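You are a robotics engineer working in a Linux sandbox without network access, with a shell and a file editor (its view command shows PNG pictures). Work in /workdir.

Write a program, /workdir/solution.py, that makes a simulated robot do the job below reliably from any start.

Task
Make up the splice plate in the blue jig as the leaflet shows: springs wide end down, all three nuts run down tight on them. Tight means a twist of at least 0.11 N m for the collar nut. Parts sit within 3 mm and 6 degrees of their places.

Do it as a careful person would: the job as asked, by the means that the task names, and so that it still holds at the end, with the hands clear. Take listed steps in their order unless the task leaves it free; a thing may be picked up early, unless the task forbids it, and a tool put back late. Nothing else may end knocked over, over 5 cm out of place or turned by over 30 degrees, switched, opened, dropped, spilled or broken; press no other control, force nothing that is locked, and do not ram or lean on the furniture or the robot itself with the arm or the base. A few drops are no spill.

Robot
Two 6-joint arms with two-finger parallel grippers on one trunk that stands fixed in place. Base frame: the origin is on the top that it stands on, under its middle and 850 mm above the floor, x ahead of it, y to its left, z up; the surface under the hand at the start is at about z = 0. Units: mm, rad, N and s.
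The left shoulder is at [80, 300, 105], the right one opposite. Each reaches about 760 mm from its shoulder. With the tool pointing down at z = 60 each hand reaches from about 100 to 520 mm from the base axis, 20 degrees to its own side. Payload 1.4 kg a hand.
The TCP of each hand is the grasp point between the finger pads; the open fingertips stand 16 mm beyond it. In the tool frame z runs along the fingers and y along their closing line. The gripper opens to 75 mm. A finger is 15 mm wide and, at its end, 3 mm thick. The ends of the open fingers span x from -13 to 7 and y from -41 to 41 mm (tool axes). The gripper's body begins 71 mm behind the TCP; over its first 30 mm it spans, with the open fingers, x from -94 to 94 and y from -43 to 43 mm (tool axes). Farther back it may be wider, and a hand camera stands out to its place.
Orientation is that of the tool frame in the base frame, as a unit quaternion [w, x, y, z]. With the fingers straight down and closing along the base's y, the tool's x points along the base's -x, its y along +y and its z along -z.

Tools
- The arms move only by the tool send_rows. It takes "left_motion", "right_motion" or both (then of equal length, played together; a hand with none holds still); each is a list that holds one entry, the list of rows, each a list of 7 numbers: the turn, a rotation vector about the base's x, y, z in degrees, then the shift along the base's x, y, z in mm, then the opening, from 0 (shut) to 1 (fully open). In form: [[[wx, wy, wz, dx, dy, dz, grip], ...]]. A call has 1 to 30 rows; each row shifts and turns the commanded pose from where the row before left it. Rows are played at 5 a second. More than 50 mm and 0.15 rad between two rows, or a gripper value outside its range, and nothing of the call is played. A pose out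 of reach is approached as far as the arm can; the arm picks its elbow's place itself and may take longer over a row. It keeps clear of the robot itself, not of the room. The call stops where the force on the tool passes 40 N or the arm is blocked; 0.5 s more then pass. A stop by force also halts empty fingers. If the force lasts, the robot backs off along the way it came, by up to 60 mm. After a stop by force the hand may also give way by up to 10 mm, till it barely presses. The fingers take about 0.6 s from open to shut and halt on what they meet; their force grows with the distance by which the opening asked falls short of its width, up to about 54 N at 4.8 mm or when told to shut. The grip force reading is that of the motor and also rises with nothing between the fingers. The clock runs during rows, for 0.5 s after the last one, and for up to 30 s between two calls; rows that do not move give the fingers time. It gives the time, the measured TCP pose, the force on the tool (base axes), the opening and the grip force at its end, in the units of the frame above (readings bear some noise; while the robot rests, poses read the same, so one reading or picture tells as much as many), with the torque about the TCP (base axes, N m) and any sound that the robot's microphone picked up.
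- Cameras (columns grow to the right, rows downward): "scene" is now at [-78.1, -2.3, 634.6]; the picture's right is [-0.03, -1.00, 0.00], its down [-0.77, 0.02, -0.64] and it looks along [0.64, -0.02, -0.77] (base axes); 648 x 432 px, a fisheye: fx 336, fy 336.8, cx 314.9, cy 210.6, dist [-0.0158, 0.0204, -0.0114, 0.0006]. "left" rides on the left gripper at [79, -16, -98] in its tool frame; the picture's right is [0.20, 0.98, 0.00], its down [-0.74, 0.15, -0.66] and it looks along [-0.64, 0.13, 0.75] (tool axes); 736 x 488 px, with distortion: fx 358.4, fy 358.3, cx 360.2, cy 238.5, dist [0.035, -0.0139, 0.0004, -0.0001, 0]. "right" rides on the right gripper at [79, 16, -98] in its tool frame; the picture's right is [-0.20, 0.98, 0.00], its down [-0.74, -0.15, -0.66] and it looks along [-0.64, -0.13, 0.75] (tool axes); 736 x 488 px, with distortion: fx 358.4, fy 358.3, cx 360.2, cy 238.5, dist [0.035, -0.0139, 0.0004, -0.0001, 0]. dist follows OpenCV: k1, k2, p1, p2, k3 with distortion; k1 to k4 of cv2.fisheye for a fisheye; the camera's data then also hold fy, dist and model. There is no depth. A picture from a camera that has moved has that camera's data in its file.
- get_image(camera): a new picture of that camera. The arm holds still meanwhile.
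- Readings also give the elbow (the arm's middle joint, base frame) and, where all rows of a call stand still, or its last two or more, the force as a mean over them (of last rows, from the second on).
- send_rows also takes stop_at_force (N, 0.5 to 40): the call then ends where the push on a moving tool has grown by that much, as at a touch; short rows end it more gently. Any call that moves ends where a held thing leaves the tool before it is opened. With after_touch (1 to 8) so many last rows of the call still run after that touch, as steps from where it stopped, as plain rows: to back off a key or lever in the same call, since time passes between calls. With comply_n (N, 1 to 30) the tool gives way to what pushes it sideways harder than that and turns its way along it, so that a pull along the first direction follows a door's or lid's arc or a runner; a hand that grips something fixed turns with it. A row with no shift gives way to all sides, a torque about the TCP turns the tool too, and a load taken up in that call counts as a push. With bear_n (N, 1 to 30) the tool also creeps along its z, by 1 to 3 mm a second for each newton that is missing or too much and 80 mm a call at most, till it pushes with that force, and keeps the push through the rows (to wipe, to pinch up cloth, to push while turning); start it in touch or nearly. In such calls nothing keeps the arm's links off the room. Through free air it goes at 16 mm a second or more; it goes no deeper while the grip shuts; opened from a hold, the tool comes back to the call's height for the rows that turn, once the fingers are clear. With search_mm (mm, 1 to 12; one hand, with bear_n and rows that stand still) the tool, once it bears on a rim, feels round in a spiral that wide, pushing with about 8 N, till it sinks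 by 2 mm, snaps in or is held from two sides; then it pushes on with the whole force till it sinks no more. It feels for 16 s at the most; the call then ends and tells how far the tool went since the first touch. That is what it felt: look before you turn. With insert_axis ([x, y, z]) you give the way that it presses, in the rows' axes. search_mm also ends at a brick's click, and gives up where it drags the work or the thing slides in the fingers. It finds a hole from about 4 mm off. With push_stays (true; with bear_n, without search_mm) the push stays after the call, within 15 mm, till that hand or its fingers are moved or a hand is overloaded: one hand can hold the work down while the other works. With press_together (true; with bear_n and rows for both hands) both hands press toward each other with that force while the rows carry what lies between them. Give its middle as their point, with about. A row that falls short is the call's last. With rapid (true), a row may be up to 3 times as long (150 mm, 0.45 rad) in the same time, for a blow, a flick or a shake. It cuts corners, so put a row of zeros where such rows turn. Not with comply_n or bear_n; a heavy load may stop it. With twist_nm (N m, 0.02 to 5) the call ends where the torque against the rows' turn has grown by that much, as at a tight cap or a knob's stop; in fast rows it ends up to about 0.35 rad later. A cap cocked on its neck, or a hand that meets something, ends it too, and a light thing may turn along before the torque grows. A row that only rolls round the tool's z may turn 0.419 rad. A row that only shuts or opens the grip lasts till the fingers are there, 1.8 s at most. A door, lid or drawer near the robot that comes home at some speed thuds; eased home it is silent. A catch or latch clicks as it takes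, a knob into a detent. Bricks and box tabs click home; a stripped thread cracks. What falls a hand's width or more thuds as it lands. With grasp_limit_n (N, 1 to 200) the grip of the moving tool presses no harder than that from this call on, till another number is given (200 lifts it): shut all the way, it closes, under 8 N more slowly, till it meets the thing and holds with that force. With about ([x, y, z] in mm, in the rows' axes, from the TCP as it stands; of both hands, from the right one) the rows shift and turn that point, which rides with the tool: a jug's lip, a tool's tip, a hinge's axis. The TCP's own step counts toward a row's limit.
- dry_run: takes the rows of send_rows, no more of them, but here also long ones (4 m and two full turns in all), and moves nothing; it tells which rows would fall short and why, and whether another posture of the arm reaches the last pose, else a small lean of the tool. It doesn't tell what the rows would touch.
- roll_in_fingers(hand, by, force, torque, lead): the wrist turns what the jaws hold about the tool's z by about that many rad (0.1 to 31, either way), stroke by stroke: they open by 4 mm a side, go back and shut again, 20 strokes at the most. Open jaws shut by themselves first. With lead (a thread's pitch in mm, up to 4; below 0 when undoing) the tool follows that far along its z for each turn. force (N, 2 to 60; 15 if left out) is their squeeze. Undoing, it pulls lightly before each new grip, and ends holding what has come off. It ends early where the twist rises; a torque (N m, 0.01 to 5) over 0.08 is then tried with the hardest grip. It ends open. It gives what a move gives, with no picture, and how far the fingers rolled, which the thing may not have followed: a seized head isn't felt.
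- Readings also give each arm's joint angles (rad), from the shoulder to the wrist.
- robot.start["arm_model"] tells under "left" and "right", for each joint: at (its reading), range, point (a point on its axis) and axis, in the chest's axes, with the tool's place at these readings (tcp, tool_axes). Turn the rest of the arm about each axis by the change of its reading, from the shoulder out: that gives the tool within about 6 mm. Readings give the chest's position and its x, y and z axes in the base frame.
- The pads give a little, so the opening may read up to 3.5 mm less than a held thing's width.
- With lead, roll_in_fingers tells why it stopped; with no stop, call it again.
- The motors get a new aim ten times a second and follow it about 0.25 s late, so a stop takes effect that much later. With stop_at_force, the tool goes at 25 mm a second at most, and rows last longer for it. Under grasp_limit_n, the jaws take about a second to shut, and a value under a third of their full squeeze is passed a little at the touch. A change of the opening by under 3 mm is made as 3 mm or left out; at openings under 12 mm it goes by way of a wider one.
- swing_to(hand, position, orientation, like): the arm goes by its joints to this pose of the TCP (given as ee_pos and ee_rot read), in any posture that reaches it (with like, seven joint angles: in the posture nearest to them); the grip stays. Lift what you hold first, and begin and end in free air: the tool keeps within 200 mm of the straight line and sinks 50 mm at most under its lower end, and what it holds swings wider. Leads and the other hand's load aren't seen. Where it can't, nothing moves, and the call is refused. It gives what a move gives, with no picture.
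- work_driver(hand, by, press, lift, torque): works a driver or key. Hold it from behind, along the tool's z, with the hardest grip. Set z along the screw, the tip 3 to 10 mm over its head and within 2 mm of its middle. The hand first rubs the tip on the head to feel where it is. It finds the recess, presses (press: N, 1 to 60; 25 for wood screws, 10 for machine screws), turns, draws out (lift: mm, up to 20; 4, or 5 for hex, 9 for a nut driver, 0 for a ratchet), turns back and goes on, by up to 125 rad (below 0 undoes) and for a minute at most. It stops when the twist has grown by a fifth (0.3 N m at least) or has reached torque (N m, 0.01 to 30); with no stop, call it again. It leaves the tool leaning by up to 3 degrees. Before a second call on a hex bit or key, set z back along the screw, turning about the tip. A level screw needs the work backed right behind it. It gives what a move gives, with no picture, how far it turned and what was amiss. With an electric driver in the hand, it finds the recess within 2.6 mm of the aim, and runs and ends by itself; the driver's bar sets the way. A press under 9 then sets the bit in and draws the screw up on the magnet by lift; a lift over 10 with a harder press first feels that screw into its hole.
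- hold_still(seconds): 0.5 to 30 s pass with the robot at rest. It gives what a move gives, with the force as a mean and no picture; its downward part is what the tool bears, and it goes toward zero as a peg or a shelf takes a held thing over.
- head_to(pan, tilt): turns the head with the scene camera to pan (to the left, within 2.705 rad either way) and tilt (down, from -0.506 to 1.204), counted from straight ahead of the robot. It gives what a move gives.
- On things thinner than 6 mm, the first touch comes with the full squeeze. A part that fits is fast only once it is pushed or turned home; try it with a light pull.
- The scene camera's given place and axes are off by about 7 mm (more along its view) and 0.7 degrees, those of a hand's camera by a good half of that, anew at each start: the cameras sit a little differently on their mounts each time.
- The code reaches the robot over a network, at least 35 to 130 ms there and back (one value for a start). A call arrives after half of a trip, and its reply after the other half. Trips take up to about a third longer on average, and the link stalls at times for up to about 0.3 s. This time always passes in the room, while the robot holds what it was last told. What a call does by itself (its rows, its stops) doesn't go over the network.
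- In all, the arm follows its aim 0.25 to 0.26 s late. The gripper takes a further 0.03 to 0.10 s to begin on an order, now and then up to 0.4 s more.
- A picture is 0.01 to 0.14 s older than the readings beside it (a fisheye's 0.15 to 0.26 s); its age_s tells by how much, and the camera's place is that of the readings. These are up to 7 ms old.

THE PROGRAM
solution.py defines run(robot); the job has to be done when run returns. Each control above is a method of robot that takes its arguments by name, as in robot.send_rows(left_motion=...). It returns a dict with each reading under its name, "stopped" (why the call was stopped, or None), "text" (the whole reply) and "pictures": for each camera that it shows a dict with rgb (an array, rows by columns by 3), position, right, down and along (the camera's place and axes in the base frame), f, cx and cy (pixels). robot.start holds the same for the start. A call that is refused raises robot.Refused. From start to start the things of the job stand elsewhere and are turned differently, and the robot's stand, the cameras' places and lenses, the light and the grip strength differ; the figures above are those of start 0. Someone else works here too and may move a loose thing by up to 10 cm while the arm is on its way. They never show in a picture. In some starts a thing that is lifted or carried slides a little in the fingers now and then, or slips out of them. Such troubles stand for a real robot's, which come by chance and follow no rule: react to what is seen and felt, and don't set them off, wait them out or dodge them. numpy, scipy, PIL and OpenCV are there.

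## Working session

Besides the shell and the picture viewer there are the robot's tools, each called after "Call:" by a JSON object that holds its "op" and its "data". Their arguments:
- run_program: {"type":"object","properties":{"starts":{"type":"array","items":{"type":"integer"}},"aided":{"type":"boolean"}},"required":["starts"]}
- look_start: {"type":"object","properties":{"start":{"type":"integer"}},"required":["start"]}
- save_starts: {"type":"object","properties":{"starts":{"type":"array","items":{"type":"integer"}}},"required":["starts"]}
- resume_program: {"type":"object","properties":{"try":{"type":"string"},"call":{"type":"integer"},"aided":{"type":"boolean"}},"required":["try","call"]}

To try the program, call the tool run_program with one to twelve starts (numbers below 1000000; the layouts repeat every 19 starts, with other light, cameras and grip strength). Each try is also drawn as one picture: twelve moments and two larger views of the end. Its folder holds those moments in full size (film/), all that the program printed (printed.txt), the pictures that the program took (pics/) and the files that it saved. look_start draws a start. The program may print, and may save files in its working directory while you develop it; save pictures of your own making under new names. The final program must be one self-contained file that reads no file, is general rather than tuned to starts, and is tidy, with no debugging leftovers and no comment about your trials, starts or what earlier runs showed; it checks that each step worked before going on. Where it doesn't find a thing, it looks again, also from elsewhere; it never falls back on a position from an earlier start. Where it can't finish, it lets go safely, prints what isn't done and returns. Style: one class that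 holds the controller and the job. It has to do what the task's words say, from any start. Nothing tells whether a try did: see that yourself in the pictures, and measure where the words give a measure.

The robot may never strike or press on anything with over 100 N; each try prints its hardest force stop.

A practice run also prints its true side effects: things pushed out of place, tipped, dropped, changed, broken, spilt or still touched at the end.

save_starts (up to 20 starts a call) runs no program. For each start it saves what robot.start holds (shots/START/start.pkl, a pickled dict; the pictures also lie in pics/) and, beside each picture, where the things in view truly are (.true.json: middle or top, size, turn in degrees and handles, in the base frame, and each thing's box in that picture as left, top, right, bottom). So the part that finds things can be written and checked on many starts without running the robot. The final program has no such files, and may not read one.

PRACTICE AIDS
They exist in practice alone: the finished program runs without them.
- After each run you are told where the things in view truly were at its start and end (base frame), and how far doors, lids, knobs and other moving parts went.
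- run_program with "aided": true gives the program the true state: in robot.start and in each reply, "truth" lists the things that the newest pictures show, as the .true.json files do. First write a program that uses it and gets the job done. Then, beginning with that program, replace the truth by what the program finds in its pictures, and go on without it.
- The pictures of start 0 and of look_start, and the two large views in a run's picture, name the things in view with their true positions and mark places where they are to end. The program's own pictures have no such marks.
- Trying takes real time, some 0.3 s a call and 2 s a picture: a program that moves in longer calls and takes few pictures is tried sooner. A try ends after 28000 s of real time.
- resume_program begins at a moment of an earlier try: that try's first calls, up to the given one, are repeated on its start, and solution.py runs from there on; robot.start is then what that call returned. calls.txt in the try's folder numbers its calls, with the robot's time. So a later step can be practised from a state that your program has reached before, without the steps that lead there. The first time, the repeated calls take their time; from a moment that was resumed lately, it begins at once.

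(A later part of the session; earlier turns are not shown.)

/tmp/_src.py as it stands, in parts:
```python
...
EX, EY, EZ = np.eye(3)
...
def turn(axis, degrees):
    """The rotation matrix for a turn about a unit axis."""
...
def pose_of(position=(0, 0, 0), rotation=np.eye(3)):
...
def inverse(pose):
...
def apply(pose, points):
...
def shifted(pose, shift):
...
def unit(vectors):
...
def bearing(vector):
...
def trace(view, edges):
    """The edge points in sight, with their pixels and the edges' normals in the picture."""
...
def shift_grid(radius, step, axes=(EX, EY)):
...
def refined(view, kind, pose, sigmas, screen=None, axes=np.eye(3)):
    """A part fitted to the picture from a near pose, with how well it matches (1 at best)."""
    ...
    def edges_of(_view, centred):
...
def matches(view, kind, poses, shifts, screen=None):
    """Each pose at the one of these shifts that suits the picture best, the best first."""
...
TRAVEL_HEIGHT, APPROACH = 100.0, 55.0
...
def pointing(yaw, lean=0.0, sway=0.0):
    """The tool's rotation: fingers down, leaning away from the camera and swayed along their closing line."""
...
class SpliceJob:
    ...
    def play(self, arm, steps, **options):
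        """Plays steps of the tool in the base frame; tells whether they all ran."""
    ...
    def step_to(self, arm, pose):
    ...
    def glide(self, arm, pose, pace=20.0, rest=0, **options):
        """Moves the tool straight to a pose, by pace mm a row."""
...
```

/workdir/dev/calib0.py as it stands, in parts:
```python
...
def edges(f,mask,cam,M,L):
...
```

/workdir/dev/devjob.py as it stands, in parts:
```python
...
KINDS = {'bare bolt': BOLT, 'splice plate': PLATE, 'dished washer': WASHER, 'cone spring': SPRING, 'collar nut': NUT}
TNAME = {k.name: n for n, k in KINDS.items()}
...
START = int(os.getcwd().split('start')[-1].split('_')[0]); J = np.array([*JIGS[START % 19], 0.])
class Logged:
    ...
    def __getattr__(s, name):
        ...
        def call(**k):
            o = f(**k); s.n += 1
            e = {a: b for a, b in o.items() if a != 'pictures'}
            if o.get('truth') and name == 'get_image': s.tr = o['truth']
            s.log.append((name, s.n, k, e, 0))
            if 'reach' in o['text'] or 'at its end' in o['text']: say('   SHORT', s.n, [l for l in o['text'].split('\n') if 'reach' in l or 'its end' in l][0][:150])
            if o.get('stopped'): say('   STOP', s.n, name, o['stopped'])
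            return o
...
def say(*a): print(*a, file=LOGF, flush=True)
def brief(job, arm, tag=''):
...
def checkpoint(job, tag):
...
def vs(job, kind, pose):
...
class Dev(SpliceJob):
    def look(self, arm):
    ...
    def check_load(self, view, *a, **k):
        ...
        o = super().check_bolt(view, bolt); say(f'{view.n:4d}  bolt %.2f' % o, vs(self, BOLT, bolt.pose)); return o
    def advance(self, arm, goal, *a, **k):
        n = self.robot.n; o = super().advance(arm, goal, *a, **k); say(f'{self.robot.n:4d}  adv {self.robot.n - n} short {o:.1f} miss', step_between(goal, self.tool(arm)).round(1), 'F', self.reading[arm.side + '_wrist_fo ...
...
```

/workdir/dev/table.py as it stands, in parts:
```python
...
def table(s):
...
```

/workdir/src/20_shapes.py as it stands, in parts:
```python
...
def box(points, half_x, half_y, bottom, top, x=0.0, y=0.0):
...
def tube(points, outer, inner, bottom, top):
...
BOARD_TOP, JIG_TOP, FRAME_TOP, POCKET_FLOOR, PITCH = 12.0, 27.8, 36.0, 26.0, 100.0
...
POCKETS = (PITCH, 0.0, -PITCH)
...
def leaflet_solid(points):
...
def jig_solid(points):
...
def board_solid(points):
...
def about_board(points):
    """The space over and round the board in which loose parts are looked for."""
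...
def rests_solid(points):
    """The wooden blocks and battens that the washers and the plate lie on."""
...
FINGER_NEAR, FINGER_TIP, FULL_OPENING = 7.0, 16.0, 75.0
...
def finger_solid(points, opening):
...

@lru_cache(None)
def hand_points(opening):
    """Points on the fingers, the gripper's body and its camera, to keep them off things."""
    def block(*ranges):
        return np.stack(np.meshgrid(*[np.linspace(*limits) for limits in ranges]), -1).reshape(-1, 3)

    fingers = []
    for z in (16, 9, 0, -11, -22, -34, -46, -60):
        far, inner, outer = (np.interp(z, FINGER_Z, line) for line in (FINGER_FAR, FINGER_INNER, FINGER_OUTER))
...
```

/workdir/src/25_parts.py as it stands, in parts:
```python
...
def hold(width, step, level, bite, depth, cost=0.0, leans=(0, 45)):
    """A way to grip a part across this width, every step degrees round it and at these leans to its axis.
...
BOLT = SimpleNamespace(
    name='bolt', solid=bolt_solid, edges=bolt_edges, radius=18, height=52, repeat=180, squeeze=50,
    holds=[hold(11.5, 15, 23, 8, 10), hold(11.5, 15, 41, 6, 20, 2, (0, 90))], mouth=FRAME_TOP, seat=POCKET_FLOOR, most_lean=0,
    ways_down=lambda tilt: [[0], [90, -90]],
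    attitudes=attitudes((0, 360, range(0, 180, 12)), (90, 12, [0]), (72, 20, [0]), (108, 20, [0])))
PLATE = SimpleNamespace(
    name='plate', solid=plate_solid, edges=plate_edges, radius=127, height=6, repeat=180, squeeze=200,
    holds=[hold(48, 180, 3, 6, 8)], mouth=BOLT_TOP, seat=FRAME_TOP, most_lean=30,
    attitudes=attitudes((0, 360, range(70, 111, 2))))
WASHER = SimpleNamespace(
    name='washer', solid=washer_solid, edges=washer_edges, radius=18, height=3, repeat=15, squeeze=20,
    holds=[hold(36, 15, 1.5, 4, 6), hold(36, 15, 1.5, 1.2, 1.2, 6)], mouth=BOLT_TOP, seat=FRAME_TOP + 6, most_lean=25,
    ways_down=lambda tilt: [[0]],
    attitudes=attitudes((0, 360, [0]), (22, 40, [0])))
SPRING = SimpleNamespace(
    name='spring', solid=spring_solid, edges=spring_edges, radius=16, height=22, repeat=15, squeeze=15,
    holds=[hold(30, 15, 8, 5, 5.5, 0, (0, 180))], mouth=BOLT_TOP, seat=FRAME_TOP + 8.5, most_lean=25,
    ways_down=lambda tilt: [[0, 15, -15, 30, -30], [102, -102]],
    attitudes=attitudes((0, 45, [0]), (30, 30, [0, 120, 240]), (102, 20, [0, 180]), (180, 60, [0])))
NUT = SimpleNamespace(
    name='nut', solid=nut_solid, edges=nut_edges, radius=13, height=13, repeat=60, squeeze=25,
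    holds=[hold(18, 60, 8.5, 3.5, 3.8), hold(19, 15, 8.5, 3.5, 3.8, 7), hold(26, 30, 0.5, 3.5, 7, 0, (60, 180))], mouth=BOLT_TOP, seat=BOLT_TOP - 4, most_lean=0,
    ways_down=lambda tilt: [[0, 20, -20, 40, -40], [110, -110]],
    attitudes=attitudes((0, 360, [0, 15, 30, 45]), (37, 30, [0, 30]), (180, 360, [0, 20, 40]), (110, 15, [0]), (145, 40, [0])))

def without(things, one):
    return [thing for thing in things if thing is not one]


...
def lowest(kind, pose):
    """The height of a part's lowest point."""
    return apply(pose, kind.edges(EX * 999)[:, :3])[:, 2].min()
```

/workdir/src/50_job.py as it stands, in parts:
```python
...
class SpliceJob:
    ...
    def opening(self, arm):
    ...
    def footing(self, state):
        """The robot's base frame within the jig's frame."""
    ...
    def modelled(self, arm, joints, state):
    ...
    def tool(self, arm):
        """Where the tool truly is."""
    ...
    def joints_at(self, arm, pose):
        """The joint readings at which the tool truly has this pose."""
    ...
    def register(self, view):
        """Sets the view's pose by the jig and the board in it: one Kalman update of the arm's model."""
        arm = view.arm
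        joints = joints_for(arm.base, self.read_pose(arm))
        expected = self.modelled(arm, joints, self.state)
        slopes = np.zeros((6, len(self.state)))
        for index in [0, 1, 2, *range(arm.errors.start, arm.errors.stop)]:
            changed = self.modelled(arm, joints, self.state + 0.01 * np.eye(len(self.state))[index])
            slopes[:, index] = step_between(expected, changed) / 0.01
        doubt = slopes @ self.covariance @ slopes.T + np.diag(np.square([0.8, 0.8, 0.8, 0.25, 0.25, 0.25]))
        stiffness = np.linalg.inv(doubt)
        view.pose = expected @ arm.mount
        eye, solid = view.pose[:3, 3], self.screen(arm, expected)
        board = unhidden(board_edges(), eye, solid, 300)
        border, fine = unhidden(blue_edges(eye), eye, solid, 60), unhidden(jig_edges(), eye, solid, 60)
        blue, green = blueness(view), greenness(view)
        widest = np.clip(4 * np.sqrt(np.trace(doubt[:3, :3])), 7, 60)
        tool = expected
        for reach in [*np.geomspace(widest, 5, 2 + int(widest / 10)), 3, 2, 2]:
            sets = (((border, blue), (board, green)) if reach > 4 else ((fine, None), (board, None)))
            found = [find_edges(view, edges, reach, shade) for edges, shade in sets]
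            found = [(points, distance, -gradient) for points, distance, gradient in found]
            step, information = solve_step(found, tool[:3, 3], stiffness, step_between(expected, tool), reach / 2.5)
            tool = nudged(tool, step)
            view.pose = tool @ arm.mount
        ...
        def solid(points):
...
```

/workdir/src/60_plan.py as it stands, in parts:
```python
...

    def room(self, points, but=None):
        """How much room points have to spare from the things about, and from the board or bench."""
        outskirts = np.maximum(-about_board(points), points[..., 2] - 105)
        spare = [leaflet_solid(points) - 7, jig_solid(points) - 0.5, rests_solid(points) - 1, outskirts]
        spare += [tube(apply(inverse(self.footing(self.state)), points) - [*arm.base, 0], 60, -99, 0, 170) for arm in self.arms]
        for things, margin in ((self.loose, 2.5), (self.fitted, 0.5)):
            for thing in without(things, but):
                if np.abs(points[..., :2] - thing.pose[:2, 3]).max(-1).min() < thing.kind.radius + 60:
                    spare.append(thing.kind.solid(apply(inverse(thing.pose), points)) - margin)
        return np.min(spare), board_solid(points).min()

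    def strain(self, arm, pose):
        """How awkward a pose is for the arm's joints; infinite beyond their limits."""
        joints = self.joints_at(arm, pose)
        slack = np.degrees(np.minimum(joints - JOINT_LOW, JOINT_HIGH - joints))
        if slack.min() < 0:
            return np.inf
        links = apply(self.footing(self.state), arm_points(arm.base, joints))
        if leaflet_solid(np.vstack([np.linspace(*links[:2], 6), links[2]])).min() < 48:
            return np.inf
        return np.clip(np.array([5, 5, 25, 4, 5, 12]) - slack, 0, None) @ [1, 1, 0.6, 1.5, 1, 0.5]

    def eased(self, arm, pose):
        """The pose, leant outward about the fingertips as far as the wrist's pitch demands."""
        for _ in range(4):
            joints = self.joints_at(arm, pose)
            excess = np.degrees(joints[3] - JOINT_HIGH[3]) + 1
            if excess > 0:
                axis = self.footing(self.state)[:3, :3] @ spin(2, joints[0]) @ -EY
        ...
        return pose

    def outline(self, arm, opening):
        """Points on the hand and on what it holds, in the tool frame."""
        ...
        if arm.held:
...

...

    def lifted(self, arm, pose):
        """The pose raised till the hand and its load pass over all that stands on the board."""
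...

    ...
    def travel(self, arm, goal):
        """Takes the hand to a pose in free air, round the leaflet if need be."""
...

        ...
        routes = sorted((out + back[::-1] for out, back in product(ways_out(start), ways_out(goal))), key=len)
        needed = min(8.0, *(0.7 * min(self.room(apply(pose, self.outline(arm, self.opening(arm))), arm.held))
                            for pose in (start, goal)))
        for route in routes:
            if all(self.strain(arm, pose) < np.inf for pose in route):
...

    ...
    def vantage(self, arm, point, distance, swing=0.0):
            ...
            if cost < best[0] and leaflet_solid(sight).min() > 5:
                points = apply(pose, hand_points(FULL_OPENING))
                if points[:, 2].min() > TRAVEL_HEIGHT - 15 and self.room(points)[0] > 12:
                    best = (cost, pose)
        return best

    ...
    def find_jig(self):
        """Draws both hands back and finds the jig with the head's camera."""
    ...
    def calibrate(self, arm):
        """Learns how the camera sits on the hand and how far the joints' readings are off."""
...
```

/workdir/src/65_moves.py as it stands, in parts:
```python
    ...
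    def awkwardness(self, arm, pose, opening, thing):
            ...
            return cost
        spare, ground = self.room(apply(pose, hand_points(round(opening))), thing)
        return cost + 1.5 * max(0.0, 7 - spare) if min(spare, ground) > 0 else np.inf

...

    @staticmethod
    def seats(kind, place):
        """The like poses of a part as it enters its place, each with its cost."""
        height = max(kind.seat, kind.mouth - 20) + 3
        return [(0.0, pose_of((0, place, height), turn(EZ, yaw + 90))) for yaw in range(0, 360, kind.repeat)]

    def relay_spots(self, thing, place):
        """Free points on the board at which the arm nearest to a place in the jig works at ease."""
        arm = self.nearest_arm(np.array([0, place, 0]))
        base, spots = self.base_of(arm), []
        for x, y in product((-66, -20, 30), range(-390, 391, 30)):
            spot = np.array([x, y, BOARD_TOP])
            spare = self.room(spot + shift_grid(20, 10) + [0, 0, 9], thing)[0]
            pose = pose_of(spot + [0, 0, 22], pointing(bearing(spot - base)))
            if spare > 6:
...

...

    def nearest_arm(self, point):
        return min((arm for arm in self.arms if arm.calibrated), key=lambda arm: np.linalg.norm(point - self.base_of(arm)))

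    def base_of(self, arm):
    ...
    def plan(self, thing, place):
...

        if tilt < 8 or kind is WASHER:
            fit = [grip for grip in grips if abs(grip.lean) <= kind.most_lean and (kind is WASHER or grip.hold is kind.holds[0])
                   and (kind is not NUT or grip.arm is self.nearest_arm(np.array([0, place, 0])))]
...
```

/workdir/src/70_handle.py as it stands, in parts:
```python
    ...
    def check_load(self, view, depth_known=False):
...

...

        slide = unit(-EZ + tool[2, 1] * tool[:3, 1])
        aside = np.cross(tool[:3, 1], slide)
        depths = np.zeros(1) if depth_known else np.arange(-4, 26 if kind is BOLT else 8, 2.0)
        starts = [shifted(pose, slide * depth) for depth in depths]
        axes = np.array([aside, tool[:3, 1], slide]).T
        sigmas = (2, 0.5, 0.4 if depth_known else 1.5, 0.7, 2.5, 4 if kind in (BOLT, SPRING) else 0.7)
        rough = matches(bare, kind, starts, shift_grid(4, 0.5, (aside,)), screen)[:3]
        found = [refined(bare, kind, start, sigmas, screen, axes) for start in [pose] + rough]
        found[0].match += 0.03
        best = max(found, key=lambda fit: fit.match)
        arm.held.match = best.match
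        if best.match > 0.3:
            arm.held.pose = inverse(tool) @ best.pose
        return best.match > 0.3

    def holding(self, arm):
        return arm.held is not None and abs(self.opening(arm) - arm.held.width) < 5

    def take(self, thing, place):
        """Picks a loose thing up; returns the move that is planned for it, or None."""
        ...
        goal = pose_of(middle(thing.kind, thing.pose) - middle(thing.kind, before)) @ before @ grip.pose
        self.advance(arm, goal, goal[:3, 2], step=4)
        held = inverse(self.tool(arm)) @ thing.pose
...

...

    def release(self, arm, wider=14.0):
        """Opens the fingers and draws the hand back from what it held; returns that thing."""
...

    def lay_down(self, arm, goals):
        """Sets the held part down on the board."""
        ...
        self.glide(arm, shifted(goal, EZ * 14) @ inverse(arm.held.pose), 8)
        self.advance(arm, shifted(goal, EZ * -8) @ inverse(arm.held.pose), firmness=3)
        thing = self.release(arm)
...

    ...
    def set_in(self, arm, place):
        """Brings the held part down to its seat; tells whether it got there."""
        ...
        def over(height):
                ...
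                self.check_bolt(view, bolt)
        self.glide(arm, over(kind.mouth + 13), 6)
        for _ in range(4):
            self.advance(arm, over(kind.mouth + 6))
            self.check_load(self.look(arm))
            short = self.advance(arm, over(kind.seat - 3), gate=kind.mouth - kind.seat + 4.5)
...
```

```bash
cd /workdir; python - <<'EOF'
p='src/25_parts.py'; s=open(p).read()
s=s.replace("[hold(11.5, 15, 23, 8, 10), hold(11.5, 15, 41, 6, 20, 2, (0, 90))]","[hold(11.5, 180, 25, 8, 10), hold(11.5, 15, 30, 8, 10, 5), hold(11.5, 15, 41, 6, 20, 6, (10, 90))]")
s=s.replace('''def without(''','''@lru_cache(None)
def skin(edges_of):
    """A sparse set of points on a part."""
    points = np.vstack([edges_of(EX * 999)[:, :3], edges_of(EY * 999)[:, :3]])
    return points[np.unique(np.round(points / 5), axis=0, return_index=True)[1]]


def without(''')
s=s.replace("return apply(pose, kind.edges(EX * 999)[:, :3])[:, 2].min()","return apply(pose, kind.edges(EX * 999)[:, :3])[:, 2].min()")
open(p,'w').write(s)
p='src/20_shapes.py'; s=open(p).read()
s=s.replace('''@lru_cache(None)
def hand_points''','''def hand_solid(points, opening):
    return np.min([finger_solid(points, opening), box(points, 52, 43, -200, -64, -42),
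                   box(points, 26, 38, -125, -73, 70), box(points, 52, opening / 2 + 26, -80, -58, -42)], 0)


@lru_cache(None)
def hand_points''')
open(p,'w').write(s)

p='src/60_plan.py'; s=open(p).read()
i=s.index('    def room('); j=s.index('    def strain(')
s=s[:i]+'''    def fixed_room(self, points):
        """How far points are from the leaflet, the jig, the wooden rests, the robot and the bench's clutter."""
        outskirts = np.maximum(-about_board(points), points[..., 2] - 105)
        robot = [tube(points - self.base_of(arm), 52, -99, 0, 170) for arm in self.arms]
        return np.min([leaflet_solid(points) - 7, jig_solid(points) - 0.5, rests_solid(points) - 1, outskirts, *robot])

    def parts_about(self, but):
        """Points on all the parts but one."""
        return np.vstack([EZ * -999] + [apply(thing.pose, skin(thing.kind.edges))
                                        for thing in without(self.loose + self.fitted, but)])

    def room(self, arm, poses, opening, but=None):
        """The room that the hand and its load have at these poses, and their height over the board or bench."""
        cloud = np.array([apply(pose, self.outline(arm, opening)) for pose in poses])
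        spare, parts = self.fixed_room(cloud), self.parts_about(but)
        for pose in poses:
            near = apply(inverse(pose), parts[np.linalg.norm(parts - pose[:3, 3], axis=1) < 190])
            spare = min(spare, hand_solid(near, opening).min(initial=99) - 1.5)
            if arm.held and arm.held is not but:
                spare = min(spare, arm.held.kind.solid(apply(inverse(arm.held.pose), near)).min(initial=99))
        return spare, board_solid(cloud).min()

'''+s[j:]
i=s.index('    def outline('); j=s.index('    def lifted(')
s=s[:i]+'''    @staticmethod
    def outline(arm, opening):
        """Points on the hand and on what it holds, in the tool frame."""
        load = [apply(arm.held.pose, skin(arm.held.kind.edges))] if arm.held else []
        return np.vstack([hand_points(round(opening)), *load])

    def free_way(self, arm, poses):
        """The least room on the way through these poses when the joints turn evenly."""
        joints = [self.joints_at(arm, pose) for pose in poses]
        way = [arm.trim @ self.modelled(arm, angles, self.state) for start, end in zip(joints, joints[1:])
               for angles in np.linspace(start, end, 3 + int(np.abs(end - start).max() / 0.05))[1:-1]]
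        return min(self.room(arm, way, max(self.opening(arm), arm.grip * FULL_OPENING)))

'''+s[j:]
s=s.replace('''        needed = min(8.0, *(0.7 * min(self.room(apply(pose, self.outline(arm, self.opening(arm))), arm.held))
                            for pose in (start, goal)))
''','''        needed = min(12.0, 0.8 * min(self.room(arm, [start, goal], self.opening(arm))))
''')
s=s.replace('''                points = apply(pose, hand_points(FULL_OPENING))
                if points[:, 2].min() > TRAVEL_HEIGHT - 15 and self.room(points)[0] > 12:
''','''                if apply(pose, hand_points(FULL_OPENING))[:, 2].min() > 75 and self.room(arm, [pose], FULL_OPENING)[0] > 12:
''')
open(p,'w').write(s)

p='src/65_moves.py'; s=open(p).read()
s=s.replace('''        spare, ground = self.room(apply(pose, hand_points(round(opening))), thing)
''','''        spare, ground = self.room(SimpleNamespace(held=None), [pose], opening, thing)
''')
i=s.index('        base, spots = self.base_of(arm), []'); j=s.index('    def nearest_arm')
s=s[:i]+'''        base, parts, spots = self.base_of(arm), self.parts_about(thing), []
        for x, y in product((-66, -20, 30), range(-390, 391, 30)):
            spot = np.array([x, y, BOARD_TOP])
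            spare = min(self.fixed_room(spot + shift_grid(20, 10) + [0, 0, 9]),
                        np.linalg.norm(parts[:, :2] - spot[:2], axis=1).min() - 30)
            if spare > 6 and np.linalg.norm(spot - base) > 170:
                strain = self.strain(arm, pose_of(spot + [0, 0, 22], pointing(bearing(spot - base))))
                spots.append((strain + max(0.0, 25 - spare) / 2 + np.linalg.norm(spot - thing.pose[:3, 3]) / 60, spot))
        return sorted(spots, key=lambda spot: spot[0])

'''+s[j:]
s=s.replace("(kind is WASHER or grip.hold is kind.holds[0])","grip.hold.width == kind.holds[0].width")
open(p,'w').write(s)

p='src/50_job.py'; s=open(p).read()
s=s.replace('''        doubt = slopes @ self.covariance @ slopes.T + np.diag(np.square([0.8, 0.8, 0.8, 0.25, 0.25, 0.25]))
''','''        doubt = slopes @ self.covariance @ slopes.T + np.diag(np.square([1.0, 1.0, 1.0, 0.3, 0.3, 0.3]))
''')
s=s.replace("np.clip(4 * np.sqrt(np.trace(doubt[:3, :3])), 7, 60)","np.clip(4 * np.sqrt(np.trace(doubt[:3, :3])), 20, 60)")
open(p,'w').write(s)

p='src/70_handle.py'; s=open(p).read()
i=s.index("        slide = unit(-EZ + tool"); j=s.index("    def holding(")
s=s[:i]+'''        slide = unit(-EZ + tool[2, 1] * tool[:3, 1])
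        aside = np.cross(tool[:3, 1], slide)
        axes = np.array([aside, tool[:3, 1], slide]).T
        sigmas = (2, 0.5, 0.4 if depth_known else 1.5, 0.7, 2.5, 4 if kind in (BOLT, SPRING) else 0.7)
        best = refined(bare, kind, pose, sigmas, screen, axes)
        if best.match < 0.55:
            depths = np.zeros(1) if depth_known else np.arange(-6, 26 if kind is BOLT else 10, 3.0)
            turns = range(-40, 41, 10) if kind is BOLT else [0]
            starts = [shifted(pose, slide * depth) @ pose_of(rotation=turn(EZ, yaw)) for depth in depths for yaw in turns]
            best.match += 0.04
            for start in matches(bare, kind, starts, shift_grid(7, 0.7, (aside,)), screen)[:4]:
                best = max(best, refined(bare, kind, start, sigmas, screen, axes), key=lambda fit: fit.match)
        arm.held.match = best.match
        if best.match > 0.3:
            arm.held.pose = inverse(tool) @ best.pose
        return best.match > 0.3

'''+s[j:]
i=s.index("    def advance("); j=s.index("    def release(")
s=s[:i]+'''    def push(self, arm, way):
        """The force with which the tool presses along a way."""
        return -way @ self.footing(self.state)[:3, :3] @ self.reading[f'{arm.side}_wrist_force']

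    def advance(self, arm, goal, way=-EZ, gate=None, firmness=6.0, stride=2.5, free=0.0):
        """Feels the tool along a way to a pose, and tells how many mm short of it it was stopped.

        The line is held until the gate, that many mm before the goal; from there the parts guide it.
        The strides are longer while more than free mm are left.
        """
        lag, waits, least = 0.0, 0, np.inf
        left = (goal[:3, 3] - self.tool(arm)[:3, 3]) @ way
        while left > 0.6:
            aside = 0.55 * self.step_to(arm, shifted(goal, -left * way))
            ahead = min(stride, 0.85 * left)
            if free:
                ahead = max(ahead, min(8.0, 0.7 * (left - free)))
            if gate is not None and left - ahead < gate:
                if left > gate - 0.7 and np.linalg.norm(aside[:3]) > 0.35 and waits < 4:
                    ahead, waits = max(0.0, left - gate - 0.5), waits + 1
                elif left < gate - 3:
                    aside *= 0.3
            ran = self.play(arm, [aside + np.r_[ahead * way @ self.footing(self.state)[:3, :3], 0, 0, 0]])
            now = (goal[:3, 3] - self.tool(arm)[:3, 3]) @ way
            lag, left, least = max(0.0, lag + ahead - (left - now)), now, min(least + 0.5, self.push(arm, way))
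            if not ran or lag > firmness or (self.push(arm, way) > least + firmness and lag > 1):
                break
        return left

'''+s[j:]
s=s.replace("self.advance(arm, goal, goal[:3, 2], step=4)","self.advance(arm, goal, goal[:3, 2], stride=3, free=4)")
s=s.replace("firmness=3)","firmness=5)")
s=s.replace("""        self.glide(arm, over(kind.mouth + 13), 6)
        for _ in range(4):
            self.advance(arm, over(kind.mouth + 6))
""","""        for _ in range(4):
            self.advance(arm, over(kind.mouth + 7), free=3)
""")
open(p,'w').write(s)
EOF
cd dev; python - <<'EOF'
from table import *
pickle.dump({s:table(s) for s in range(19)},open('/workdir/dev/truth19.pkl','wb'))
EOF
cd ..; cat > dev/e5.py <<'EOF'
def main(R, job):
    T0 = pickle.load(open('/workdir/dev/truth19.pkl', 'rb'))[START % 19]
    say('jig', job.find_jig())
    for arm in job.arms: say('cal', job.calibrate(arm))
    for t in T0:
        k = KINDS[t['name']]; job.loose.append(SimpleNamespace(kind=k, pose=pose_of(t['centre'] - J - EZ * k.height / 2, turn(EZ, t['yaw'])), match=1))
    arm = job.arms[0]; arm.grip = 28 / 75; rot = pointing(-70)
    job.travel(arm, pose_of((0, 100, 90), pointing(-90))); job.look(arm); job.advance(arm, pose_of((0, 100, 60), pointing(-90)), free=3); job.look(arm)
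    for i in range(12):
        job.play(arm, [np.r_[0, 0, -1.2, 0, 0, 0]]); brief(job, arm, 'touch')
        if job.push(arm, -EZ) > 14: break
    job.look(arm); brief(job, arm, 'looked'); job.glide(arm, shifted(job.tool(arm), EZ * 40))
    for kind in (BOLT, PLATE, WASHER, SPRING, NUT):
        for place in [0] if kind is PLATE else POCKETS:
            thing = max([t for t in job.loose if t.kind is kind], key=lambda t: t.pose[1, 3])
            for _ in range(3):
                move = job.take(thing, place)
                if move is None:
                    t = min([t for t in R.tr if t['name'] == TNAME[kind.name]], key=lambda t: np.linalg.norm(t['centre'] - J - thing.pose[:3, 3]))
                    thing.pose = pose_of(t['centre'] - J - EZ * kind.height / 2, turn(EZ, t['yaw'])); say('no take', t); continue
                arm = move.grip.arm; brief(job, arm, 'taken')
                if move.goals is None: break
                thing = job.lay_down(arm, move.goals)
            ok = job.set_in(arm, place); brief(job, arm, f'set_in {ok}')
            if kind is NUT or not ok:
                job.check_load(job.look(arm)); checkpoint(job, 'end'); return
            thing = job.release(arm); job.fitted.append(thing); say('    rest', vs(job, kind, thing.pose))
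        checkpoint(job, kind.name)
EOF
python - <<'EOF'
p='/workdir/dev/devjob.py'; s=open(p).read()
s=s.replace("if o.get('truth') and name == 'get_image': s.tr","if o.get('truth'): s.tr")
open(p,'w').write(s)
EOF
cd dev; python plantest.py 0 14 7; cd ..; dev/build.sh dev/e5.py
```

```text
0  | B l0 l0 l0 | P l0 | W l-10 r0 r0 | S l25 r0 r0 | N l0 r0>(-20,-180 t0)l0 r0>(-66,-180 t0)l0 4s
14  | B l0 l0 l0 | P l0 | W l0 l0 r0 | S l0 l0 r0 | N l0 r0>(30,-180 t0)l0 r0>(30,-180 t0)l0 3s
7  | B l0 l0 l45>(-66,30 t0)l0 | P l0 | W r20 r0 r0 | S r20 r0 r0 | N l0 r0>(-66,-150 t0)l0 r0 5s
1461 solution.py
```

Call:
{"op": "run_program", "data": {"starts": [0,14,9,12], "aided": true}}

```text
start 0: the program ran to its end; ended at 308 s after 289 calls; force stops 0; side effects: sp washer0 is still touched; picture: runs/011_start0/film.png
truly, at the start (base frame, mm): splice plate middle [280.0, 393.0, 27.0], turned -90.0 degrees; bare bolt middle [224.0, 330.0, 38.0], turned 135.0 degrees; dished washer middle [280.0, -155.0, 23.0], turned -90.0 degrees; cone spring middle [344.0, -168.0, 23.0], turned -151.0 degrees; bare bolt middle [206.0, 414.0, 38.0], turned -150.0 degrees; dished washer middle [280.0, -220.0, 23.0], turned -90.0 degrees; cone spring middle [369.0, -224.0, 23.0], turned 128.0 degrees; bare bolt middle [210.0, 212.0, 38.0], turned 118.0 degrees; dished washer middle [280.0, -285.0, 23.0], turned -90.0 degrees; cone spring middle [350.0, -285.0, 23.0], turned -90.0 degrees; collar nut middle [315.0, -95.0, 19.0], turned 154.0 degrees; collar nut middle [420.0, -220.0, 19.0], turned -90.0 degrees; collar nut middle [232.0, -313.0, 19.0], turned 175.0 degrees; bolt jig middle [280.0, 100.0, 24.0], turned -90.0 degrees; green kit board middle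 [375.0, 100.0, 12.0], turned -90.0 degrees; leaflet middle [473.0, 100.0, 145.0], turned -90.0 degrees
truly, at the end (base frame, mm): splice plate middle [280.0, 100.0, 40.0], turned -90.0 degrees; bare bolt middle [280.0, 101.0, 52.0], turned 90.0 degrees; dished washer middle [280.0, 200.0, 91.0], turned 60.0 degrees; cone spring middle [344.0, -168.0, 23.0], turned -151.0 degrees; bare bolt middle [280.0, 200.0, 52.0], turned 91.0 degrees; dished washer middle [280.0, -220.0, 23.0], turned -90.0 degrees; cone spring middle [369.0, -224.0, 23.0], turned 128.0 degrees; bare bolt middle [280.0, 0.0, 52.0], turned 90.0 degrees; dished washer middle [280.0, -285.0, 23.0], turned -90.0 degrees; cone spring middle [350.0, -285.0, 23.0], turned -90.0 degrees; collar nut middle [315.0, -95.0, 19.0], turned 154.0 degrees; collar nut middle [420.0, -220.0, 19.0], turned -90.0 degrees; collar nut middle [232.0, -313.0, 19.0], turned 175.0 degrees; bolt jig middle [280.0, 100.0, 24.0], turned -90.0 degrees; green kit board middle [375.0, 100.0, 12.0], turned -90.0 degrees; leaflet middle [473.0, 100.0, 145.0], turned -90.0 degrees
truly, parts that move: sprung washer slides from 0 (shut) to 18 (open) mm: -0 at the start, -0 to -0 on the way, -0 at the end; flange nut turns from 0 (shut) to 3703 (open) degrees: 0 at the start, 0 to 0 on the way, -0 at the end

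start 14: the program ran to its end; ended at 388 s after 322 calls; force stops 0; side effects: sp washer0 is still touched; picture: runs/011_start14/film.png
truly, at the start (base frame, mm): splice plate middle [230.0, 493.0, 27.0], turned -90.0 degrees; bare bolt middle [449.0, 489.0, 38.0], turned -40.0 degrees; dished washer middle [230.0, -55.0, 23.0], turned -90.0 degrees; cone spring middle [300.0, -55.0, 23.0], turned -90.0 degrees; bare bolt middle [146.0, 482.0, 38.0], turned 18.0 degrees; dished washer middle [230.0, -120.0, 23.0], turned -90.0 degrees; cone spring middle [300.0, -120.0, 23.0], turned -90.0 degrees; bare bolt middle [158.0, 318.0, 38.0], turned -27.0 degrees; dished washer middle [230.0, -185.0, 23.0], turned -90.0 degrees; cone spring middle [300.0, -185.0, 23.0], turned -90.0 degrees; collar nut middle [200.0, 26.0, 19.0], turned 115.0 degrees; collar nut middle [370.0, -120.0, 19.0], turned -90.0 degrees; collar nut middle [449.0, -224.0, 19.0], turned -19.0 degrees; leaflet middle [423.0, 200.0, 145.0], turned -90.0 degrees; green kit board middle [325.0, 200.0, 12.0], turned -90.0 degrees; bolt jig middle [230.0, 200.0, 24.0], turned -90.0 degrees
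truly, at the end (base frame, mm): splice plate middle [230.0, 199.0, 40.0], turned 90.0 degrees; bare bolt middle [230.0, 100.0, 52.0], turned -91.0 degrees; dished washer middle [232.0, 300.0, 90.0], turned -59.0 degrees; cone spring middle [300.0, -55.0, 23.0], turned -90.0 degrees; bare bolt middle [230.0, 200.0, 52.0], turned -91.0 degrees; dished washer middle [230.0, -120.0, 23.0], turned -90.0 degrees; cone spring middle [300.0, -120.0, 23.0], turned -90.0 degrees; bare bolt middle [164.0, 320.0, 38.0], turned -26.0 degrees; dished washer middle [230.0, -185.0, 23.0], turned -90.0 degrees; cone spring middle [300.0, -185.0, 23.0], turned -90.0 degrees; collar nut middle [200.0, 26.0, 19.0], turned 115.0 degrees; collar nut middle [370.0, -120.0, 19.0], turned -90.0 degrees; collar nut middle [449.0, -224.0, 19.0], turned -19.0 degrees; bolt jig middle [230.0, 200.0, 24.0], turned -90.0 degrees; green kit board middle [325.0, 200.0, 12.0], turned -90.0 degrees; ring spanner middle [196.0, -453.0, 4.0], turned -78.0 degrees
truly, parts that move: flange nut turns from 0 (shut) to 1438 (open) degrees: 0 at the start, 0 to 0 on the way, 0 at the end; flange nut turns from 0 (shut) to 3703 (open) degrees: 0 at the start, 0 to 0 on the way, 0 at the end; sprung washer slides from 0 (shut) to 18 (open) mm: -0 at the start, -0 to -0 on the way, -0 at the end

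start 9: the program ran to its end; ended at 313 s after 289 calls; force stops 0; side effects: sp washer0 is still touched; picture: runs/011_start9/film.png
truly, at the start (base frame, mm): splice plate middle [280.0, 443.0, 27.0], turned -90.0 degrees; bare bolt middle [207.0, 361.0, 38.0], turned -55.0 degrees; dished washer middle [280.0, -105.0, 23.0], turned -90.0 degrees; cone spring middle [350.0, -105.0, 23.0], turned -90.0 degrees; bare bolt middle [446.0, 557.0, 38.0], turned -95.0 degrees; dished washer middle [280.0, -170.0, 23.0], turned -90.0 degrees; cone spring middle [357.0, -192.0, 23.0], turned 168.0 degrees; bare bolt middle [213.0, 176.0, 38.0], turned 153.0 degrees; dished washer middle [280.0, -235.0, 23.0], turned -90.0 degrees; cone spring middle [370.0, -242.0, 23.0], turned -7.0 degrees; collar nut middle [186.0, -69.0, 19.0], turned 134.0 degrees; collar nut middle [420.0, -170.0, 19.0], turned -90.0 degrees; collar nut middle [511.0, -256.0, 19.0], turned -64.0 degrees; bolt jig middle [280.0, 150.0, 24.0], turned -90.0 degrees; green kit board middle [375.0, 150.0, 12.0], turned -90.0 degrees; leaflet middle [473.0, 150.0, 145.0], turned -90.0 degrees
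truly, at the end (base frame, mm): splice plate middle [280.0, 148.0, 40.0], turned 89.0 degrees; bare bolt middle [280.0, 150.0, 52.0], turned -92.0 degrees; dished washer middle [284.0, 249.0, 87.0], turned -135.0 degrees; cone spring middle [350.0, -105.0, 23.0], turned -90.0 degrees; bare bolt middle [280.0, 250.0, 52.0], turned -90.0 degrees; dished washer middle [280.0, -170.0, 23.0], turned -90.0 degrees; cone spring middle [357.0, -192.0, 23.0], turned 168.0 degrees; bare bolt middle [280.0, 50.0, 52.0], turned 89.0 degrees; dished washer middle [280.0, -235.0, 23.0], turned -90.0 degrees; cone spring middle [370.0, -242.0, 23.0], turned -7.0 degrees; collar nut middle [186.0, -69.0, 19.0], turned 134.0 degrees; collar nut middle [420.0, -170.0, 19.0], turned -90.0 degrees; collar nut middle [511.0, -256.0, 19.0], turned -64.0 degrees; bolt jig middle [280.0, 150.0, 24.0], turned -90.0 degrees; green kit board middle [375.0, 150.0, 12.0], turned -90.0 degrees; ring spanner middle [246.0, -503.0, 4.0], turned -78.0 degrees
truly, parts that move: flange nut turns from 0 (shut) to 3703 (open) degrees: 0 at the start, 0 to 0 on the way, 0 at the end

start 12: the program ran to its end; ended at 351 s after 295 calls; force stops 0; side effects: sp washer0 is still touched; picture: runs/011_start12/film.png
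truly, at the start (base frame, mm): splice plate middle [230.0, 393.0, 27.0], turned -90.0 degrees; bare bolt middle [362.0, 465.0, 38.0], turned -90.0 degrees; dished washer middle [230.0, -155.0, 23.0], turned -90.0 degrees; cone spring middle [285.0, -178.0, 23.0], turned -77.0 degrees; bare bolt middle [402.0, 367.0, 38.0], turned -138.0 degrees; dished washer middle [230.0, -220.0, 23.0], turned -90.0 degrees; cone spring middle [447.0, -228.0, 23.0], turned 41.0 degrees; bare bolt middle [290.0, 472.0, 38.0], turned 84.0 degrees; dished washer middle [230.0, -285.0, 23.0], turned -90.0 degrees; cone spring middle [301.0, -314.0, 23.0], turned 141.0 degrees; collar nut middle [370.0, -155.0, 19.0], turned -90.0 degrees; collar nut middle [435.0, -307.0, 19.0], turned -33.0 degrees; collar nut middle [353.0, -300.0, 19.0], turned 155.0 degrees; leaflet middle [424.0, 100.0, 145.0], turned -90.0 degrees; green kit board middle [325.0, 100.0, 12.0], turned -90.0 degrees; bolt jig middle [230.0, 100.0, 24.0], turned -90.0 degrees
truly, at the end (base frame, mm): splice plate middle [230.0, 98.0, 40.0], turned 90.0 degrees; bare bolt middle [230.0, 100.0, 52.0], turned 89.0 degrees; dished washer middle [232.0, 199.0, 87.0], turned 60.0 degrees; cone spring middle [285.0, -178.0, 23.0], turned -77.0 degrees; bare bolt middle [230.0, 0.0, 52.0], turned 91.0 degrees; dished washer middle [230.0, -220.0, 23.0], turned -90.0 degrees; cone spring middle [447.0, -228.0, 23.0], turned 41.0 degrees; bare bolt middle [230.0, 200.0, 52.0], turned -92.0 degrees; dished washer middle [230.0, -285.0, 23.0], turned -90.0 degrees; cone spring middle [301.0, -314.0, 23.0], turned 141.0 degrees; collar nut middle [370.0, -155.0, 19.0], turned -90.0 degrees; collar nut middle [435.0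, -307.0, 19.0], turned -33.0 degrees; collar nut middle [353.0, -300.0, 19.0], turned 155.0 degrees; bolt jig middle [230.0, 100.0, 24.0], turned -90.0 degrees; green kit board middle [325.0, 100.0, 12.0], turned -90.0 degrees; leaflet middle [424.0, 100.0, 145.0], turned -90.0 degrees
truly, parts that move: flange nut turns from 0 (shut) to 3703 (open) degrees: -0 at the start, -0 to -0 on the way, 0 at the end; sprung washer slides from 0 (shut) to 18 (open) mm: -0 at the start, -0 to 8 on the way, 8 at the end
```

```bash
cd /workdir; for s in 0 14 9 12; do grep touch runs/011_start$s/dev.txt | awk '{print $7, $(NF-3)}' | tr '\n' ' ' | tail -c 90; echo; done; sed -n '/CHECKPOINT bolt/,$p' runs/011_start0/dev.txt | cut -c1-160 | head -40
```

```text
2 0.9] 99.5 1.2] 99.1 1.2] 99.3 2.4] 99.8 1.0] 99.6 9.1] 99.7 11.5] 99.7 14.0] 99.9 18.4] 
99.8 1.6] 99.4 1.2] 99.9 2.1] 100.2 2.0] 99.3 1.6] 99.8 10.5] 99.7 14.5] 
58.4] 2.2] 57.1] 1.1] 56.4] 1.4] 100.6 -0.1] 100. 4.6] 54.6] 8.7] 100.1 9.8] 100.3 18.8] 
100.1 1.0] 99.8 1.7] 100.5 2.0] 99.7 1.8] 100.2 3.2] 100.4 8.8] 100.6 12.8] 100.7 16.4] 
CHECKPOINT bolt 146
 146  plan plate 0 ('left', 'lean', 0, 'lvl', 3, 'open', 67, 'direct')
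 148  locate True 0.91 plate [  0.2 296.6  29.8] lean 0.8 yaw -90 | true [  0. 293.  27.] tilt 0 yaw -90.0
 148  plan plate 0 ('left', 'lean', 0, 'lvl', 3, 'open', 67, 'direct')
 150  locate True 0.86 plate [  0.2 295.8  29.4] lean 0.9 yaw -90 | true [  0. 293.  27.] tilt 0 yaw -90.0
 154  adv 4 short 0.2 miss [ 1.1 -0.   0.2 -0.1 -0.1 -0.3] F [-1.4, -0.3, 1.4]
 156 t=182 taken          l [  0.7 295.8  65.8] [-0.  -0.6] yaw -90 F [0.1, -0.7, -7.7] w 47.9 54.4
 158  load 0.76 d [ 0.6 -0.1  0.4 -0.3 -0.1 -0.2] plate [  1.3  -2.  113.3] lean 0.5 yaw -90 | true [  0.  -4. 110.] tilt 1 yaw -90.0 jump [ 1.1 -0.5  0.6]
 158  bolt 0.00 bolt [ -0.3 100.7  52.4] lean 0.1 yaw -90 | true [  0. 100.  52.] tilt 0 yaw 92.0
 158  bolt -0.03 bolt [ 0.   0.2 51.5] lean 0.2 yaw 90 | true [ 0.  1. 52.] tilt 0 yaw 90.0
 158  bolt -0.06 bolt [  0.5 -99.6  51.7] lean 0.1 yaw 90 | true [   0. -100.   52.] tilt 0 yaw 90.0
 163  adv 5 short 0.3 miss [-0.5  0.   0.3  0.1  0.1 -0.1] F [1.4, -1.6, -3.9]
 164  load 0.76 d [-0.   0.   0.  -0.2 -0.   0. ] plate [-0.9  1.  88.1] lean 0.2 yaw -90 | true [-1.  0. 85.] tilt 0 yaw -90.0 jump [-0.5  0.6 -0.2]
 184  adv 20 short 6.4 miss [0.5 0.2 6.4 0.1 0.1 0.1] F [0.0, -1.8, 3.8]
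 184 t=206 set_in True    l [ 0.8  0.  53.1] [ 0.  -0.1] yaw -90 F [0.0, -1.8, 3.8] w 47.9 53.9
    rest plate [ 0.6  0.7 42.4] lean 0.1 yaw -90 | true [ 0. -1. 40.] tilt 0 yaw -90.0
CHECKPOINT plate 188
 188  plan washer 100.0 ('left', 'lean', -10, 'lvl', 1.5, 'open', 55, 'direct')
 190  locate True 0.90 washer [  -1.  -255.    21.7] lean 0.1 yaw 0 | true [   0. -255.   23.] tilt 0 yaw -90.0
 190  plan washer 100.0 ('left', 'lean', -10, 'lvl', 1.5, 'open', 55, 'direct')
 192  locate True 0.85 washer [  -1.3 -254.7   21.5] lean 0.1 yaw 0 | true [   0. -255.   23.] tilt 0 yaw -90.0
 195  adv 3 short 0.3 miss [ 0.5 -0.3  0.4  0.2 -0.2 -0.1] F [-2.5, 6.7, -0.2]
 197 t=226 taken          l [  -0.5 -257.4   60.2] [-10.5   0.3] yaw -180 F [1.0, -5.2, -0.4] w 35.1 16.8
 200  load 0.75 d [-0.9  0.4 -0.6 -0.1  0.6 -0. ] washer [  4.4 100.9 115.5] lean 0.6 yaw 149 | true [  3. 101. 115.] tilt 2 yaw 59.0 jump [ 0.9 -0.3  1.1]
 200  bolt 0.37 bolt [ -1.  100.3  52. ] lean 0.2 yaw 90 | true [  0. 100.  52.] tilt 0 yaw 92.0
 206  adv 6 short -0.1 miss [-0.2 -0.1 -0.1 -0.1 -0.4  0.1] F [-0.8, 0.9, 0.2]
 207  load 0.73 d [ 0.2 -0.1 -0.4 -0.1  0.2 -0. ] washer [ -1.3 100.   85.6] lean 0.4 yaw 150 | true [ -2. 100.  87.] tilt 1 yaw 60.0 jump [-0.1 -0.3 -1.2]
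 223  adv 16 short 10.0 miss [ 0.  -0.4 10.  -0.  -0.2  0. ] F [1.2, -0.4, 10.2]
 227  adv 3 short -0.0 miss [-1.3  1.2 -0.   0.3  0.5 -0.2] F [1.5, -0.9, 0.4]
 228  load 0.73 d [ 0.3 -0.1 -0.3 -0.   0.2 -0. ] washer [ -2.7 102.3  87.6] lean 0.7 yaw 150 | true [ -3. 102.  87.] tilt 1 yaw 60.0 jump [-0.1  0.6  0.8]
 244  adv 16 short 11.0 miss [ 0.  -1.3 11.  -0.1 -0.1  0.1] F [4.9, -2.2, 9.4]
 248  adv 3 short 0.5 miss [-0.6  0.4  0.5  0.1  0.2  0. ] F [-0.3, 0.6, 1.0]
 249  load 0.73 d [ 0.2 -0.1 -0.2 -0.   0.2 -0. ] washer [ -1.7 100.6  86.8] lean 0.5 yaw 150 | true [ -2. 101.  87.] tilt 1 yaw 60.0 jump [ 0.  -0.3 -0.5]
 265  adv 16 short 10.0 miss [-0.3  0.6 10.  -0.2 -0.2  0.2] F [4.2, -2.8, 15.5]
 270  adv 4 short 0.5 miss [-0.8  0.   0.5  0.1  0.2 -0.1] F [1.6, -0.4, 0.3]
 271  load 0.74 d [ 0.1 -0.1 -0.2 -0.   0.  -0. ] washer [ -2.  100.1  86.8] lean 0.3 yaw 150 | true [ -3. 101.  87.] tilt 2 yaw 60.0 jump [-0.  -0.3 -0.4]
 286  adv 15 short 10.3 miss [ 0.3 -0.2 10.3  0.1  0.2 -0. ] F [4.2, -1.9, 9.7]
 287 t=307 set_in False   l [  1.8  99.4 101. ] [ 7.6 -3.9] yaw -30 F [1.0, -0.2, -2.4] w 35.1 16.9
 288  load 0.75 d [ 0.2 -0.1 -0.3 -0.   0.1 -0. ] washer [ 1.  99.  91.5] lean 0.5 yaw 150 | true [  0. 100.  91.] tilt 2 yaw 60.0 jump [ 0.  -0.7  0.7]
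CHECKPOINT end 289
```

```bash
cd /workdir; sed -n '/plan bolt -100/,/CHECKPOINT bolt/p' runs/011_start14/dev.txt | cut -c1-160 | head -30; grep -h -A3 "looked" runs/011_start{0,14,9,12}/dev.txt | grep looked | cut -c1-120
```

```text
 112  plan bolt -100.0 ('left', 'lean', -35, 'lvl', 41, 'open', 30.5, 'relay')
 114  locate True 0.61 bolt [-72.1 118.2  38.1] lean 0.7 yaw 152 | true [-72. 118.  38.] tilt 0 yaw -27.0
 114  plan bolt -100.0 ('left', 'lean', -35, 'lvl', 41, 'open', 30.5, 'relay')
 116  locate True 0.69 bolt [-73.  118.4  37.5] lean 0.2 yaw 153 | true [-72. 118.  38.] tilt 0 yaw -27.0
 121  adv 5 short 0.5 miss [ 0.9  0.   0.1  0.1  0.1 -0. ] F [2.4, 2.0, -0.5]
   STOP 123 send_rows stopped in row 6 (left hand): the held thing left the tool; the commanded pose is now the measured one
 123 t=172 taken          l [-64.4 122.1  87.4] [27.4 17.5] yaw 32 F [1.3, 2.4, -1.8] w 0.0 43.3
 124  load 0.70 d [-16.1   0.3  17.7  -0.1  -1.5  -0.4] bolt [-67.4 120.2  40.1] lean 2.8 yaw 153 | true [-66. 120.  38.] tilt 0 yaw -26.0 jump [ 0.1  0.  -0.3]
 126  load 0.08 d [0. 0. 0. 0. 0. 0.] bolt [ -61.7 -236.2   74. ] lean 1.4 yaw 135 | true [ 0.  0. 52.] tilt 0 yaw -91.0 jump [ 2.9  1.3 -3. ]
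 137  adv 10 short -0.7 miss [-0.1 -0.5 -0.7  0.2  0.2  0. ] F [-3.9, 3.5, -0.4]
 140  plan bolt -100.0 ('left', 'lean', 0, 'lvl', 25, 'open', 30.5, 'direct')
 142  locate False 0.08 bolt [ -66.3 -240.4   29.3] lean 0.3 yaw 135 | true [  0. 100.  52.] tilt 0 yaw -89.0
no take {'name': 'bare bolt', 'centre': [230.0, 300.0, 52.0], 'size': [34.0, 12.0, 52.0], 'yaw': -89.0, 'tilt': 0, 'foot_top_z': [26.0, 78.0]}
 142  plan bolt -100.0 ('left', 'lean', 0, 'lvl', 25, 'open', 30.5, 'direct')
 144  locate True 0.74 bolt [-0.4 99.7 52.8] lean 0.3 yaw 92 | true [  0. 100.  52.] tilt 0 yaw -89.0
 144  plan bolt -100.0 ('left', 'lean', 0, 'lvl', 25, 'open', 30.5, 'direct')
 146  locate True 0.72 bolt [-0.4 99.8 52.9] lean 0.4 yaw 92 | true [  0. 100.  52.] tilt 0 yaw -89.0
 153  adv 7 short -0.2 miss [ 0.5 -0.5 -0.2  0.2 -0.1  0. ] F [0.9, -1.1, 1.0]
 155 t=213 taken          l [ 2.4 99.4 88.7] [-0.7  0.2] yaw -88 F [0.0, 0.1, -2.8] w 10.5 49.7
 157  load 0.61 d [-0.1  0.1 -0.4  0.  -0.2  0.4] bolt [ -0.3 -98.5  95. ] lean 0.3 yaw 89 | true [ -1. -98.  94.] tilt 1 yaw -92.0 jump [ 0.8 -0.1 -1.2]
 162  adv 5 short 0.0 miss [ 0.1 -0.4  0.  -0.2 -0.   0. ] F [-0.3, 1.1, 0.7]
 163  load 0.66 d [ 0.  -0.1 -0.2  0.1 -0.3 -0.1] bolt [   0.3 -100.2   69.3] lean 0.3 yaw 90 | true [   0. -100.   69.] tilt 1 yaw -91.0 jump [0.3 0.  0.1]
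 171  adv 8 short 3.3 miss [ 0.   0.3  3.3 -0.2 -0.3  0.2] F [2.2, -2.2, 11.8]
 171 t=228 set_in True    l [  -0.1 -100.4   58.4] [-0.5 -0.5] yaw -90 F [2.2, -2.2, 11.8] w 10.5 50.2
    rest bolt [  0.1 -99.7  52.3] lean 0.4 yaw 90 | true [   0. -100.   52.] tilt 0 yaw -91.0
CHECKPOINT bolt 175
  41 t=64 looked         l [ 0.5 99.  54.4] [-0.4  0.5] yaw -90 F [0.7, -3.2, 18.4] w 28.1 0.1
  40 t=66 looked         l [  0.8 100.1  55.4] [-0.7 -0.2] yaw -90 F [0.9, -1.8, 14.5] w 28.2 0.0
  41 t=61 looked         l [ -0.3 100.6  54.5] [-0.4 -0. ] yaw -91 F [1.7, -2.4, 18.8] w 28.3 0.2
  41 t=65 looked         l [  0.7 100.5  54.5] [-0.4  0.3] yaw -90 F [0.5, -4.3, 16.4] w 28.4 0.0
```

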